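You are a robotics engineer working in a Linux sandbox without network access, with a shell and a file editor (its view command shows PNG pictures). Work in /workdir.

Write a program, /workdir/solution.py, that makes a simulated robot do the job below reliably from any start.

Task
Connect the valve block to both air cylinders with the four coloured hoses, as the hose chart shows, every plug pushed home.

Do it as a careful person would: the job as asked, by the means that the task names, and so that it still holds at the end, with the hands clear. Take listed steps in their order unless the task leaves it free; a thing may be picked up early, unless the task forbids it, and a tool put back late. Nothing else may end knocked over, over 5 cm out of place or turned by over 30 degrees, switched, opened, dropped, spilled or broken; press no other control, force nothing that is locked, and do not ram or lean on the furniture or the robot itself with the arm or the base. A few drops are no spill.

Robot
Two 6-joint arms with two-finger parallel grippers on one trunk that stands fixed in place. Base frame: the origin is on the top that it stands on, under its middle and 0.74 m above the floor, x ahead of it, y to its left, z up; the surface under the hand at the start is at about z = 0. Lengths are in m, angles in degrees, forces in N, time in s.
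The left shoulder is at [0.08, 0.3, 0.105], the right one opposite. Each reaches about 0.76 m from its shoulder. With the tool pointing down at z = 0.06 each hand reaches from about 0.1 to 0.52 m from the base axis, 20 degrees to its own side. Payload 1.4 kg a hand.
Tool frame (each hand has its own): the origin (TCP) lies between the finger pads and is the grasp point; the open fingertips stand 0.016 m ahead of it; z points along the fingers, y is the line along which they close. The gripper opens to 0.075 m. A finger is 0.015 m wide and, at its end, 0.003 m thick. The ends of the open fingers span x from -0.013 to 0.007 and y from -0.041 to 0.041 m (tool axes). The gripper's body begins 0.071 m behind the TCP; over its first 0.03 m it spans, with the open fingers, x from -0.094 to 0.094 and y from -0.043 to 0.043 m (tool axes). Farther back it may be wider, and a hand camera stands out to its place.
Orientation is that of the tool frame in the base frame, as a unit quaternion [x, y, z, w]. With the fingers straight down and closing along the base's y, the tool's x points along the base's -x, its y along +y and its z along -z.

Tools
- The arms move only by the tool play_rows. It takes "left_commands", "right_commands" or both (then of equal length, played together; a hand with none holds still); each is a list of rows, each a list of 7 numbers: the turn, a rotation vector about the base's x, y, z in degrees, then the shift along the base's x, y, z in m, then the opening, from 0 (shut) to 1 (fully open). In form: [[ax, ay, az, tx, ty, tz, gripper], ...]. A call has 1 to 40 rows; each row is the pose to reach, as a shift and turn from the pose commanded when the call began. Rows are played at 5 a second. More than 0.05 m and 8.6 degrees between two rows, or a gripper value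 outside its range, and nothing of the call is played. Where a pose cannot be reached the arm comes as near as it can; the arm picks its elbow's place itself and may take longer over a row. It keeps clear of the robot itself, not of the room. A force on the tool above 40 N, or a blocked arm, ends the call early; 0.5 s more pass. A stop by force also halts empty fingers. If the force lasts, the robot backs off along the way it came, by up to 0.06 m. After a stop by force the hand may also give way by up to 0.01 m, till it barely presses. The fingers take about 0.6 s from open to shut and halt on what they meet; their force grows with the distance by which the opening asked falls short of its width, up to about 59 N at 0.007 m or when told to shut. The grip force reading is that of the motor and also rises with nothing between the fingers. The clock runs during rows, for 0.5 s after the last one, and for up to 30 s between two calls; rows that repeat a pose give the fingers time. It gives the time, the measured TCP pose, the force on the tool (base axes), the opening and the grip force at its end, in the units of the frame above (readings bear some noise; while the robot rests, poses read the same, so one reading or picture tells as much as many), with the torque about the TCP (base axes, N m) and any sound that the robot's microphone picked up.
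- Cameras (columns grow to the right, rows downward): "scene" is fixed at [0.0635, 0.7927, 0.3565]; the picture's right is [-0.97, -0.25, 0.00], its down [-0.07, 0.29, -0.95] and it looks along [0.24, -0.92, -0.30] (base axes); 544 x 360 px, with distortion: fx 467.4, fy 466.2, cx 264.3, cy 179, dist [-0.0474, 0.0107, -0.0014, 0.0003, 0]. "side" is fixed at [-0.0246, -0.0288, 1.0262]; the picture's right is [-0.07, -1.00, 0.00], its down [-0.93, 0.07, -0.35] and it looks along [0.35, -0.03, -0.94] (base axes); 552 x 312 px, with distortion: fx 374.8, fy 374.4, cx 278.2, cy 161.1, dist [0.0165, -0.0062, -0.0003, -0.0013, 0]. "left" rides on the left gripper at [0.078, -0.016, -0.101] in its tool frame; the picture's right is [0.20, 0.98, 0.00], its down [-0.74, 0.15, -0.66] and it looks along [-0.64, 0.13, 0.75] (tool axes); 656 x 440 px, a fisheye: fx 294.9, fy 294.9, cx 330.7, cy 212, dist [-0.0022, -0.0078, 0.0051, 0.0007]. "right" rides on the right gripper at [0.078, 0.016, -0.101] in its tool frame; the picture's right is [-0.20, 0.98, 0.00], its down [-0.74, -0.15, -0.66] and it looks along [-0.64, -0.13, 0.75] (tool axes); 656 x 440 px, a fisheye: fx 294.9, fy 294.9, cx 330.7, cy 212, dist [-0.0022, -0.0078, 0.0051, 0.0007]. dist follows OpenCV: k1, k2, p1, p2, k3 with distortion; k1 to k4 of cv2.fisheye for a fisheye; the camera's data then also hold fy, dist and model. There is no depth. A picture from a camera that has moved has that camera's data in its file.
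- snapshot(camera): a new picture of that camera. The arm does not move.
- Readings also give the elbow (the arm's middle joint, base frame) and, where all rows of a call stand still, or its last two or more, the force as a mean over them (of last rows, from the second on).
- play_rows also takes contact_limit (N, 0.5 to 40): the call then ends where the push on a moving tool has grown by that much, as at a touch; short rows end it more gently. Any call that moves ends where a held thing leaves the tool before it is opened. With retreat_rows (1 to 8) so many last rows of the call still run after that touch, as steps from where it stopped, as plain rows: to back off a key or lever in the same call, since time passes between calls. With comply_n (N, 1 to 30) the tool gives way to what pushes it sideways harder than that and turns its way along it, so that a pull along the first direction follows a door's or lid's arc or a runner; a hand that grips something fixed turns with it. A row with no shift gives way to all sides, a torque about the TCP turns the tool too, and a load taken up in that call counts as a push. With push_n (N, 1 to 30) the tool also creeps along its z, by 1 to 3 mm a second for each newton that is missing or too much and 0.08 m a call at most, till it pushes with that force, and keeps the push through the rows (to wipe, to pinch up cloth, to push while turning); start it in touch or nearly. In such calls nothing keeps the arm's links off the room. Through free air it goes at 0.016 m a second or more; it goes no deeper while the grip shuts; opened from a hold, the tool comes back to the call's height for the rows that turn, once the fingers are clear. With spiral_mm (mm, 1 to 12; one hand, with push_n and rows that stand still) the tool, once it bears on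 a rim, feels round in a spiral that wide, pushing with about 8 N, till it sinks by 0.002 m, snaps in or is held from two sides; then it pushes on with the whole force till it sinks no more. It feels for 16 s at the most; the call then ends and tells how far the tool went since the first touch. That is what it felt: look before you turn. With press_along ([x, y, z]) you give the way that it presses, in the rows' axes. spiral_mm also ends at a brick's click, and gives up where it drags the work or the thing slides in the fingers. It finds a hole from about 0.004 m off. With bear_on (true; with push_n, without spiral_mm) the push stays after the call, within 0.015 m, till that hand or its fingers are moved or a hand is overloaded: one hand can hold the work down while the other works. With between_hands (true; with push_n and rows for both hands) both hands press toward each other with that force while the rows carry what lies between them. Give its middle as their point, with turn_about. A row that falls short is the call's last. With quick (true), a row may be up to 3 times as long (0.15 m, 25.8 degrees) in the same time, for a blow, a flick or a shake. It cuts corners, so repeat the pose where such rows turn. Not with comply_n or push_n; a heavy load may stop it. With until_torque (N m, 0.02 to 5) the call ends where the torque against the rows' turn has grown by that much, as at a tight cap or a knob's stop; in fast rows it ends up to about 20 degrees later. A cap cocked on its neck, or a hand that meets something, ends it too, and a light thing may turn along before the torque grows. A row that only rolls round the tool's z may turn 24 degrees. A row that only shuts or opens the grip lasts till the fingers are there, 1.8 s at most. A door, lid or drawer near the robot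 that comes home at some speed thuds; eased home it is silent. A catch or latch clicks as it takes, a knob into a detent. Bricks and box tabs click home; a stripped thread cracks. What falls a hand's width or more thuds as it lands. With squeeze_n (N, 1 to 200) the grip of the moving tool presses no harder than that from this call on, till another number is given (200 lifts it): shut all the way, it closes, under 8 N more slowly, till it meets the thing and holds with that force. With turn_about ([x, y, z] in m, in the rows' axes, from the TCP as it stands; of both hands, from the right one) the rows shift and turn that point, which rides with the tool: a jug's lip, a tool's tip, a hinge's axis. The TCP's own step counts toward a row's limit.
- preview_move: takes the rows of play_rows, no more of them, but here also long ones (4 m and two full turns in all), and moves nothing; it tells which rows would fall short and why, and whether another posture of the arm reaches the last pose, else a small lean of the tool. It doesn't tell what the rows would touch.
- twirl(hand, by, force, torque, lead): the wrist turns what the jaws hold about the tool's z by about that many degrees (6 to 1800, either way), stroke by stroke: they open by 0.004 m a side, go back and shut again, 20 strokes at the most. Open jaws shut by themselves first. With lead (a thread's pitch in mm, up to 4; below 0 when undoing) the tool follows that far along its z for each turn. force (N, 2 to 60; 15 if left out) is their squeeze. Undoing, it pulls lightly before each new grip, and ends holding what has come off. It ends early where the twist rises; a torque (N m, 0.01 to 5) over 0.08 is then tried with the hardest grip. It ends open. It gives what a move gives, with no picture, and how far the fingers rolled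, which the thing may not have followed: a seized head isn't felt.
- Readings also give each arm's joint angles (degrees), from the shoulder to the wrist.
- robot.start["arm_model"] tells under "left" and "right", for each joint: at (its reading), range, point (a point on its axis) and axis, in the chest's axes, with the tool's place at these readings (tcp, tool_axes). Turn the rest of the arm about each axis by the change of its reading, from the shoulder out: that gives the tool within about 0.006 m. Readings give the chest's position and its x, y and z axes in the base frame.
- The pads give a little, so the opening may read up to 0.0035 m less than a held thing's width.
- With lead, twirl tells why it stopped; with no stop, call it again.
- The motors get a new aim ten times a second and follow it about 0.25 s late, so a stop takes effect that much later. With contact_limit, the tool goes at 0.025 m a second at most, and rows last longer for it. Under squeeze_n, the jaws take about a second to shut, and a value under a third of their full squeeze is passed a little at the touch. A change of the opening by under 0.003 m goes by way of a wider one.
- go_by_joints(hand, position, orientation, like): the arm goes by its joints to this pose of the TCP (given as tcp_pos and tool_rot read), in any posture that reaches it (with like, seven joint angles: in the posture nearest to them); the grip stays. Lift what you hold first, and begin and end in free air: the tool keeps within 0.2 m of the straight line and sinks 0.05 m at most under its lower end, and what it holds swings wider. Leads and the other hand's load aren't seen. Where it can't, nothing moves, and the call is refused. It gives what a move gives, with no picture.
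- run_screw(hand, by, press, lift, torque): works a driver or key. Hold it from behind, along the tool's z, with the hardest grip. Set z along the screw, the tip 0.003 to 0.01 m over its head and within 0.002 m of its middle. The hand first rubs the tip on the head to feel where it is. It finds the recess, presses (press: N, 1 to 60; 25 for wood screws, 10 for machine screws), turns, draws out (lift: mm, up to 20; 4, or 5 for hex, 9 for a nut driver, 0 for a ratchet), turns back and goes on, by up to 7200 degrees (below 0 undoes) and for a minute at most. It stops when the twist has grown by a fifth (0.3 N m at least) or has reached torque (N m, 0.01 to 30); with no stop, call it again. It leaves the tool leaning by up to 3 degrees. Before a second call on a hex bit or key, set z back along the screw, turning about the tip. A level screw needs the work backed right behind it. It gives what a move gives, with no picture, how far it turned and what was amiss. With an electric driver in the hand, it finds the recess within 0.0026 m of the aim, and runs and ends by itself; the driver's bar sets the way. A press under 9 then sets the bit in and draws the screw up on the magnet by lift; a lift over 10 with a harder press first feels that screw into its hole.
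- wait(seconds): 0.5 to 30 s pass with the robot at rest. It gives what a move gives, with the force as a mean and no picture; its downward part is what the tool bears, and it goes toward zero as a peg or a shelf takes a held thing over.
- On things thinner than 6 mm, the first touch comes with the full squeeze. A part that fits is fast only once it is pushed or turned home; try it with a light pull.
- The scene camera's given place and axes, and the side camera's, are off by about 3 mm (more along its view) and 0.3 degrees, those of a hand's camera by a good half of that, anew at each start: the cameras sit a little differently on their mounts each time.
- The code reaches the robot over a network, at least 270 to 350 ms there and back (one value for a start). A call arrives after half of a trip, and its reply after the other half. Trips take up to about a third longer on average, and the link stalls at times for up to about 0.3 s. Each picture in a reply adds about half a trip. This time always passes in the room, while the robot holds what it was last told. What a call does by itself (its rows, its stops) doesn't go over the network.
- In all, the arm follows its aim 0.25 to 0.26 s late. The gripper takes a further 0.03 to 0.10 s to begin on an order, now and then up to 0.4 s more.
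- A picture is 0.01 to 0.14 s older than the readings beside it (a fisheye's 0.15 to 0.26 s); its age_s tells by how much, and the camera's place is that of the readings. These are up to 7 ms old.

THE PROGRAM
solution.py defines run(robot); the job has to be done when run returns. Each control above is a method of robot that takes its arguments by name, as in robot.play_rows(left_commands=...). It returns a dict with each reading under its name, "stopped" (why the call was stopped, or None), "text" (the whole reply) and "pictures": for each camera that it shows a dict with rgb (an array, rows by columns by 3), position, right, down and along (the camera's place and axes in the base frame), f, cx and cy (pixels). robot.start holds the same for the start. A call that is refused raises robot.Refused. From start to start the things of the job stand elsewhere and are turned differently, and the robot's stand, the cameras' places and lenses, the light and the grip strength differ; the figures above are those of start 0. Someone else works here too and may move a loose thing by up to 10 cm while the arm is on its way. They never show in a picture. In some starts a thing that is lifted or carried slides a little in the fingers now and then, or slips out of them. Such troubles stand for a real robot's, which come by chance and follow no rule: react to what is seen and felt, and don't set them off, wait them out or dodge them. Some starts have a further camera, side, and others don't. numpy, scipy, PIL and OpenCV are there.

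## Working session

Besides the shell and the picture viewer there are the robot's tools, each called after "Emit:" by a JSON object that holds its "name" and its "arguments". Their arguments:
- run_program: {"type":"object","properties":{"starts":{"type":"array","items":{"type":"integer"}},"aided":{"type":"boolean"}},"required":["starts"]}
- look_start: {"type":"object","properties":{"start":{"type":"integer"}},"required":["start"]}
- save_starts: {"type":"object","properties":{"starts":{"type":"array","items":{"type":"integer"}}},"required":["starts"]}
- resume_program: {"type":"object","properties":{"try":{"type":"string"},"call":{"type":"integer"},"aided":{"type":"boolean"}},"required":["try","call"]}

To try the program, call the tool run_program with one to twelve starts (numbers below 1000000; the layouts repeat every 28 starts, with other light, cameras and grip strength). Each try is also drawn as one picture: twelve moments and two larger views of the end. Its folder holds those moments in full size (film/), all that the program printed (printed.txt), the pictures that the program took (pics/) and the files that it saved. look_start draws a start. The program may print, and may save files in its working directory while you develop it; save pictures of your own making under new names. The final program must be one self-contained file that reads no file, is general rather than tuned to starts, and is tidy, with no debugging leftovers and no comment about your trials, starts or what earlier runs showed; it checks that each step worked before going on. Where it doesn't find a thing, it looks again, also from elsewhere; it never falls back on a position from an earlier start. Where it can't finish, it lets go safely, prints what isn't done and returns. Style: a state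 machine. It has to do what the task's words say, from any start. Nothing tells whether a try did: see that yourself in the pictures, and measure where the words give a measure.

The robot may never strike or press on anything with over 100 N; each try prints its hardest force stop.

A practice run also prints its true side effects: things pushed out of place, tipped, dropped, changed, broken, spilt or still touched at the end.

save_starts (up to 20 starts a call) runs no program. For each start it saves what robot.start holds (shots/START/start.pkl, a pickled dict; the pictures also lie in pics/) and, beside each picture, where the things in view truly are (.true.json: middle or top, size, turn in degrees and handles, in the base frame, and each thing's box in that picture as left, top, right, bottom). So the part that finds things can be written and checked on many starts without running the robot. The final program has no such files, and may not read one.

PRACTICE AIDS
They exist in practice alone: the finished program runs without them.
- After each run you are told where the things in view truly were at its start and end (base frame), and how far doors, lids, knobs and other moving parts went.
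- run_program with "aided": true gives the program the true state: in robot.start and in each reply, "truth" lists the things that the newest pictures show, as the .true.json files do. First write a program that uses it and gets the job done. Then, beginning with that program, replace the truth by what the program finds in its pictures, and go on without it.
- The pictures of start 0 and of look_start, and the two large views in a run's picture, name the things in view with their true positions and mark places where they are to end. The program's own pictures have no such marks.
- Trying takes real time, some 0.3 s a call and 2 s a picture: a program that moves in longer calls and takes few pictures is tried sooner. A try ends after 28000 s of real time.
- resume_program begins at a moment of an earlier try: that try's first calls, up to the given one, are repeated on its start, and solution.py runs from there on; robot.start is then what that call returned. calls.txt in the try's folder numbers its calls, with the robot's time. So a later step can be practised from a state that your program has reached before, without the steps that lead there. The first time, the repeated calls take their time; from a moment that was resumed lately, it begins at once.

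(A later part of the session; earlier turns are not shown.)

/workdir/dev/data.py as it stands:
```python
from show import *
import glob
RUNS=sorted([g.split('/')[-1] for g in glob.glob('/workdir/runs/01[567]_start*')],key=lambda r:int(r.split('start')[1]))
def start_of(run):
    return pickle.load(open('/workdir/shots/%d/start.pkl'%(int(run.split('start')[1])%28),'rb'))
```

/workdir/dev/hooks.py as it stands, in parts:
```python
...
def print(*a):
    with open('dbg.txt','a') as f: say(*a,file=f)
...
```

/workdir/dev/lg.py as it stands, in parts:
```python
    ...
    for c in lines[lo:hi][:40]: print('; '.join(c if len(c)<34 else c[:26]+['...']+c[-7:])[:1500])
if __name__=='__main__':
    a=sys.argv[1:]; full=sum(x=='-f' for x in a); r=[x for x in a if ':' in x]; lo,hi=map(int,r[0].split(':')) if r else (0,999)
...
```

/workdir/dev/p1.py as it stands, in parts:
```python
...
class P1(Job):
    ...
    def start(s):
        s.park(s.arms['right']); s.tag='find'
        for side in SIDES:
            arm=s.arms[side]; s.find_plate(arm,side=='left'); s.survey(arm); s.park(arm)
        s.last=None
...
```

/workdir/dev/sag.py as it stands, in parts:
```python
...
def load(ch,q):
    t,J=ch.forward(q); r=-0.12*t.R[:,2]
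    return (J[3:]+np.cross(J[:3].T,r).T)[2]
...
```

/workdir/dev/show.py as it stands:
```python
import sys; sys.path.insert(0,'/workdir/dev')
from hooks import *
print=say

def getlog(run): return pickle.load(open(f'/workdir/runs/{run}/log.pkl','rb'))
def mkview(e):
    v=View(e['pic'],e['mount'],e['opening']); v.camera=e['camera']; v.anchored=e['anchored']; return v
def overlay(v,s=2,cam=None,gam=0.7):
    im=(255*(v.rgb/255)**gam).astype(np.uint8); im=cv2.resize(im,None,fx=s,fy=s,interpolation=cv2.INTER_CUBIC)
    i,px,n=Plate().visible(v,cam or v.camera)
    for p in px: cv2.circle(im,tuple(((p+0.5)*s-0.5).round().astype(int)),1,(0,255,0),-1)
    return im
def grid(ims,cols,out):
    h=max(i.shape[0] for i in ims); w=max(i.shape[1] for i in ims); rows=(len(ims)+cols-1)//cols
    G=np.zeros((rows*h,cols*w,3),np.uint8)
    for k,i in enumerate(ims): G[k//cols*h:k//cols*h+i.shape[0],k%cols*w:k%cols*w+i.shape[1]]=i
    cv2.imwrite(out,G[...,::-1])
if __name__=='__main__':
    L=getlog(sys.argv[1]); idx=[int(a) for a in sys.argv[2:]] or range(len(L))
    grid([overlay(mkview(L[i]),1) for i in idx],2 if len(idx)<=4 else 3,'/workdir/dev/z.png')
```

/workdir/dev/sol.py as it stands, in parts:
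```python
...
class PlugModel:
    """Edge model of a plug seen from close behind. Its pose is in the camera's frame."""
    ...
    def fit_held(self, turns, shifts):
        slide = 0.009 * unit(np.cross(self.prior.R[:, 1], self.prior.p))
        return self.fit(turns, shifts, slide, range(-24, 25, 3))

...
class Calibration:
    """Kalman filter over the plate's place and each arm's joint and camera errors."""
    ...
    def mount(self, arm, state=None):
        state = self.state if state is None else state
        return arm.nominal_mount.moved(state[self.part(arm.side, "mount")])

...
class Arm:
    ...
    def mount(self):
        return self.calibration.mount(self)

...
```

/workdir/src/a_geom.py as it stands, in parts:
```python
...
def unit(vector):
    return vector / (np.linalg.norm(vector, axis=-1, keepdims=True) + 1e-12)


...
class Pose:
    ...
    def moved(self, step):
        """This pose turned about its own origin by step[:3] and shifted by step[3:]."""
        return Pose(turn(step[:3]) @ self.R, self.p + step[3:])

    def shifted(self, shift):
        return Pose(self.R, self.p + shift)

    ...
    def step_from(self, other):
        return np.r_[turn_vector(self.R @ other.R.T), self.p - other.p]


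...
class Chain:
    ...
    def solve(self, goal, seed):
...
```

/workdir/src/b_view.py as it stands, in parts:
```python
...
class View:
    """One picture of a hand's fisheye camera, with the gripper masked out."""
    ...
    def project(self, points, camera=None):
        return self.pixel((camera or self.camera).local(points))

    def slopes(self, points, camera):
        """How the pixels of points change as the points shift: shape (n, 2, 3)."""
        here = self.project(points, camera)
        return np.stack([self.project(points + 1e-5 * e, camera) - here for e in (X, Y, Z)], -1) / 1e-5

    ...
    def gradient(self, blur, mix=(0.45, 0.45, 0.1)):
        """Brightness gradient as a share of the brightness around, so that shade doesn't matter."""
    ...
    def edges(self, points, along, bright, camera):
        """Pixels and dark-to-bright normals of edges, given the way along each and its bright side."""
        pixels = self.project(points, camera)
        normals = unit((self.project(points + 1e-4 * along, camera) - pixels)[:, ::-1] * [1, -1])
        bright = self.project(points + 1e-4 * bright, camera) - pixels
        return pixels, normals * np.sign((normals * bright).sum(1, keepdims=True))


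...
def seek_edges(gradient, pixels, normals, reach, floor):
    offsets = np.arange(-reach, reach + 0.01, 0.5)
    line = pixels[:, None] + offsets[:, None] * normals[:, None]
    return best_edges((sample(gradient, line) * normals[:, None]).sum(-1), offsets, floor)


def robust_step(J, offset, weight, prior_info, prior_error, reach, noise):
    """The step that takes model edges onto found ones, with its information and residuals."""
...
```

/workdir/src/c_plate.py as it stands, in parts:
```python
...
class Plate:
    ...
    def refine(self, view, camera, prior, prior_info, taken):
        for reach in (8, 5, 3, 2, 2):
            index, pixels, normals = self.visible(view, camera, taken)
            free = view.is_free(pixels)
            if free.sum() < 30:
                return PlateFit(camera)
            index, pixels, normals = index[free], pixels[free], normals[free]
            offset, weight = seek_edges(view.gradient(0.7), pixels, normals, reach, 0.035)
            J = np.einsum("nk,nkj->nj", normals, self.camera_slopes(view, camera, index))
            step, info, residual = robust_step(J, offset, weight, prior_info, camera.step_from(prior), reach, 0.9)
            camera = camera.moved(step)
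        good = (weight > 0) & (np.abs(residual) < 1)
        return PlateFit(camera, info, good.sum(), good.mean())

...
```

View /workdir/dev/z.png

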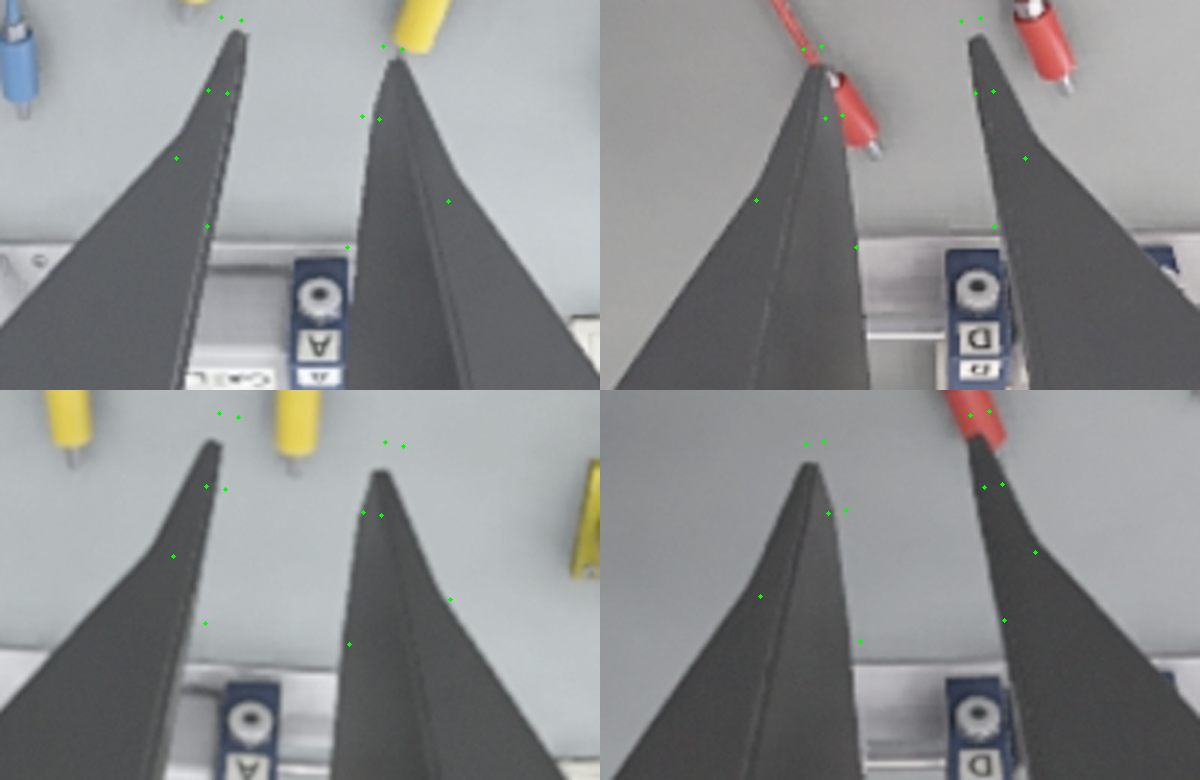

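```bash
cd /workdir/dev && ls ../shots | wc -l; python3 - <<'E'
from data import *
ims=[]
for k,side in ((0,'left'),(5,'right')):
    st=pickle.load(open('../shots/%d/start.pkl'%k,'rb')); arm=Arm(type('R',(),dict(start=st)),side,Calibration())
    v=View(st['pictures'][side],arm.nominal_mount,arm.opening)
    x,y=130,130
    im=cv2.resize((255*(v.rgb/255)**0.6).astype(np.uint8)[y:y+170,x:x+400],None,fx=3,fy=3,interpolation=cv2.INTER_CUBIC)
    ims.append(im)
grid(ims,1,'z.png')
E
```

```text
28
```

View /workdir/dev/z.png

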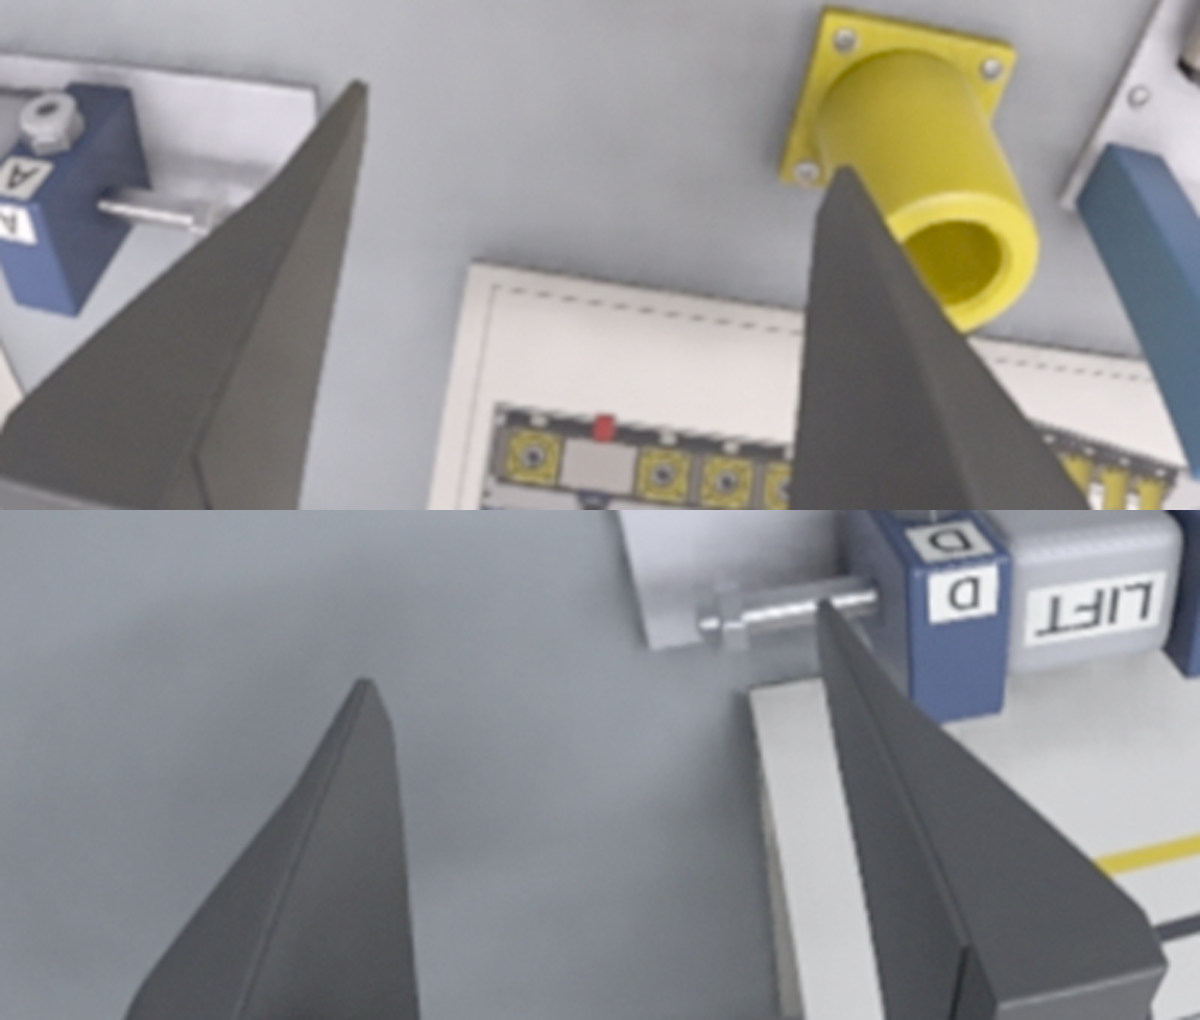

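```bash
cd /workdir/dev && cat > f1.py <<'E'
from data import *
V=[]
for k in range(28):
    st=pickle.load(open('../shots/%d/start.pkl'%k,'rb'))
    for side in SIDES:
        arm=Arm(type('R',(),dict(start=st)),side,Calibration()); v=View(st['pictures'][side],arm.nominal_mount,arm.opening); v.k=(k,side); V.append(v)
E=np.array([[[-11,-0.3,8],[-30,-0.3,-18]],[[5,2.5,12],[7,6,-12]],[[8,8,-22],[8,20,-44]]])/1000.
def model(E,w):
    P=[];A=[];B=[]
    for sg in (-1,1):
        for (a,b),br in zip(E,(-1,1,1)):
            for t in np.linspace(0,1,8):
                P.append((a+(b-a)*t+Y*w/2)*[1,sg,1]); A.append(unit(b-a)*[1,sg,1]); B.append(Y*sg*br)
    return map(np.array,(P,A,B))
def fit(v,E,cam,reaches):
    P,A,B=model(E,0.075)
    info=np.diag([0.2*DEG]*3+[0.002]*3)**2; info=np.linalg.inv(info)
    for reach in reaches:
        px,n=v.edges(P,A,B,cam); off,w=seek_edges(v.gradient(0.7),px,n,reach,0.025)
        sl=v.slopes(P,cam); J=np.einsum('nk,nkj->nj',n,np.concatenate([np.cross(sl,(P-cam.p)[:,None]),-sl],-1))
        st,_,res=robust_step(J,off,w,info,cam.step_from(v.mount),reach,0.7); cam=cam.moved(st)
    return cam,res,w,n
if __name__=='__main__':
  cams=[v.mount for v in V]
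  for it in range(14):
    JJ=[];RR=[];WW=[];S=[]
    for i,v in enumerate(V):
        cams[i],res,w,n=fit(v,E,v.mount,(12,8,5,3) if it<4 else (12,8,5,3,2)); S.append(((w>0)&(abs(res)<1)).mean())
        P0=list(model(E,0.075))[0]; J=[]
        for e in range(3):
            for p in range(2):
                for c in range(2):
                    E2=E.copy(); E2[e,p,c]+=1e-5; J.append(((v.project(list(model(E2,0.075))[0],cams[i])-v.project(P0,cams[i]))*n).sum(1)/1e-5)
        JJ.append(np.array(J).T); RR.append(res); WW.append(w/(1+(res/1.0)**2)**2)
    J=np.vstack(JJ); r=np.concatenate(RR); w=np.concatenate(WW)
    d=np.linalg.solve((J.T*w)@J+1e4*np.eye(12),(J.T*w)@r); E[...,:2]+=d.reshape(3,2,2)
    D=np.array([c.step_from(v.mount) for c,v in zip(cams,V)]); mean=D[:,3:].mean(0); E[...,0]-=mean[0]; E[...,2]-=mean[2]
    if it%4==1: print(it,np.round(np.mean(S),2),np.round(np.min(S),2),mm(D[::2,3:].mean(0)),mm(D[1::2,3:].mean(0)),mm(D[:,3:].std(0)))
  print(mm(E).tolist()); print(np.round(S,2)); print(mm(D[6,3:]),mm(D[7,3:]))
E
python3 f1.py
```

```text
1 0.84 0.73 [0.  0.3 0.4] [ 0.1 -0.3  0.4] [1.5 1.1 1.6]
5 0.93 0.81 [-0.   0.4 -0.1] [-0.  -0.5  0.1] [1.5 1.1 1.7]
9 0.93 0.81 [-0.   0.4 -0.1] [-0.  -0.5  0.1] [1.5 1.1 1.6]
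13 0.93 0.81 [-0.   0.4 -0.1] [-0.  -0.5  0.1] [1.5 1.1 1.6]
[[[-7.7, -1.0, 7.5], [-31.1, 0.2, -18.5]], [[8.2, 1.5, 11.5], [8.1, 5.8, -12.5]], [[8.2, 9.6, -22.5], [8.3, 18.6, -44.5]]]
[0.98 0.88 0.9  0.92 0.92 0.92 0.94 0.94 1.   1.   0.9  1.   0.88 0.9  0.92 0.9  0.83 1.   0.92 0.9  0.98 1.   0.94 0.88 0.83 1.   0.92 0.98 0.98 0.96 0.88 0.92 0.98 1.   0.92 1.   0.98 1.   0.88 0.85 0.92 0.98 0.94
 0.88 0.98 0.96 0.9  0.98 0.81 0.88 0.85 0.9  0.9  0.88 0.92 0.96]
[-0.3 -1.  -1.9] [ 0.4 -0.8 -0.7]
```

```bash
cd /workdir/dev && cat > f2.py <<'E'
from f1 import *
E=np.array([[[-7.7, -1.0, 7.5], [-31.1, 0.2, -18.5]], [[8.2, 1.5, 11.5], [8.1, 5.8, -12.5]], [[8.2, 9.6, -22.5], [8.3, 18.6, -44.5]]])/1000
for run in ('019_start0','019_start1','019_start2','019_start3'):
    k=int(run.split('start')[1]); L=getlog(run)
    for side in SIDES:
        v=[v for v in V if v.k==(k,side)][0]; cam=fit(v,E,v.mount,(12,8,5,3,2))[0]
        H=[e for e in L if e['side']==side and e['tag']=='align' and e['held']]
        ys=[]
        for e in H:
            w=mkview(e); h=e['held']; y=(cam@h).p[1]; pr=h.shifted(-y*cam.R[1])
            s,p=PlugModel(e['colour'],w,pr).fit_held((0.1,5,2),(0.002,0.002,0.002))
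            if s>0.6: ys.append([(cam@p).p[1],(e['mount']@p).p[1],(v.mount@p).p[1],np.degrees((cam@p).R[1,0])/1000])
        if ys: print(run,side,len(ys),len(H),'finger/kf/nominal/yaw',mm(np.mean(ys,0)),mm(np.std(ys,0)))
E
python3 f2.py
```

```text
019_start0 left 6 6 finger/kf/nominal/yaw [ 0.8  0.6  0.3 -0.6] [0.5 0.4 0.5 0.3]
019_start0 right 8 8 finger/kf/nominal/yaw [-0.6 -0.5 -0.8  0. ] [0.2 0.2 0.2 0.3]
019_start1 left 8 8 finger/kf/nominal/yaw [ 0.7 -0.3 -1.3 -0.3] [0.1 0.6 0.1 0.5]
019_start1 right 8 8 finger/kf/nominal/yaw [-0.4 -0.3 -1.   0.2] [0.2 0.2 0.2 0.2]
019_start2 left 2 2 finger/kf/nominal/yaw [0.7 1.  0.9 0.5] [0.1 0.1 0.1 0.2]
019_start2 right 6 6 finger/kf/nominal/yaw [-0.5  0.1 -1.1  0.4] [0.1 0.2 0.1 0.3]
019_start3 left 10 10 finger/kf/nominal/yaw [ 0.7  1.4  1.8 -0.3] [0.2 0.4 0.2 0.5]
019_start3 right 10 10 finger/kf/nominal/yaw [-0.8 -0.9 -0.   0.3] [0.3 0.3 0.3 0.4]
```

```bash
cd /workdir/dev && cat > f3.py <<'E'
from f1 import *
E0=np.array([[[-7.7, -1.0, 7.5], [-31.1, 0.2, -18.5]], [[8.2, 1.5, 11.5], [8.1, 5.8, -12.5]], [[8.2, 9.6, -22.5], [8.3, 18.6, -44.5]]])/1000
c=np.array([0.078,-0.0375,-0.101])
for s in (1,1.025,1.035):
    E=np.round((c+(E0-c)*s)*1e4)/1e4
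    R=[fit(v,E,v.mount,(12,8,5,3,2)) for v in V]; D=np.array([r[0].step_from(v.mount) for r,v in zip(R,V)])
    print(s,np.mean([((r[2]>0)&(abs(r[1])<1)).mean() for r in R]).round(2),mm(D[::2,3:].mean(0)),mm(D[1::2,3:].mean(0)),dg(D[:,:3].std(0)),mm(E).tolist())
E
python3 f3.py
```

```text
1 0.93 [ 0.   0.4 -0.1] [ 0.  -0.5 -0. ] [0.07 0.05 0.04] [[[-7.7, -1.0, 7.5], [-31.1, 0.2, -18.5]], [[8.2, 1.5, 11.5], [8.1, 5.8, -12.5]], [[8.2, 9.6, -22.5], [8.3, 18.6, -44.5]]]
1.025 0.93 [-0.  0. -0.] [-0.  -0.1  0.1] [0.07 0.05 0.04] [[[-9.8, -0.1, 10.2], [-33.8, 1.1, -16.4]], [[6.5, 2.5, 14.3], [6.4, 6.9, -10.3]], [[6.5, 10.8, -20.5], [6.6, 20.0, -43.1]]]
1.035 0.93 [ 0.  -0.1 -0.1] [0.  0.1 0. ] [0.07 0.05 0.04] [[[-10.7, 0.3, 11.3], [-34.9, 1.5, -15.6]], [[5.8, 2.9, 15.4], [5.7, 7.3, -9.4]], [[5.8, 11.2, -19.8], [5.9, 20.6, -42.5]]]
```

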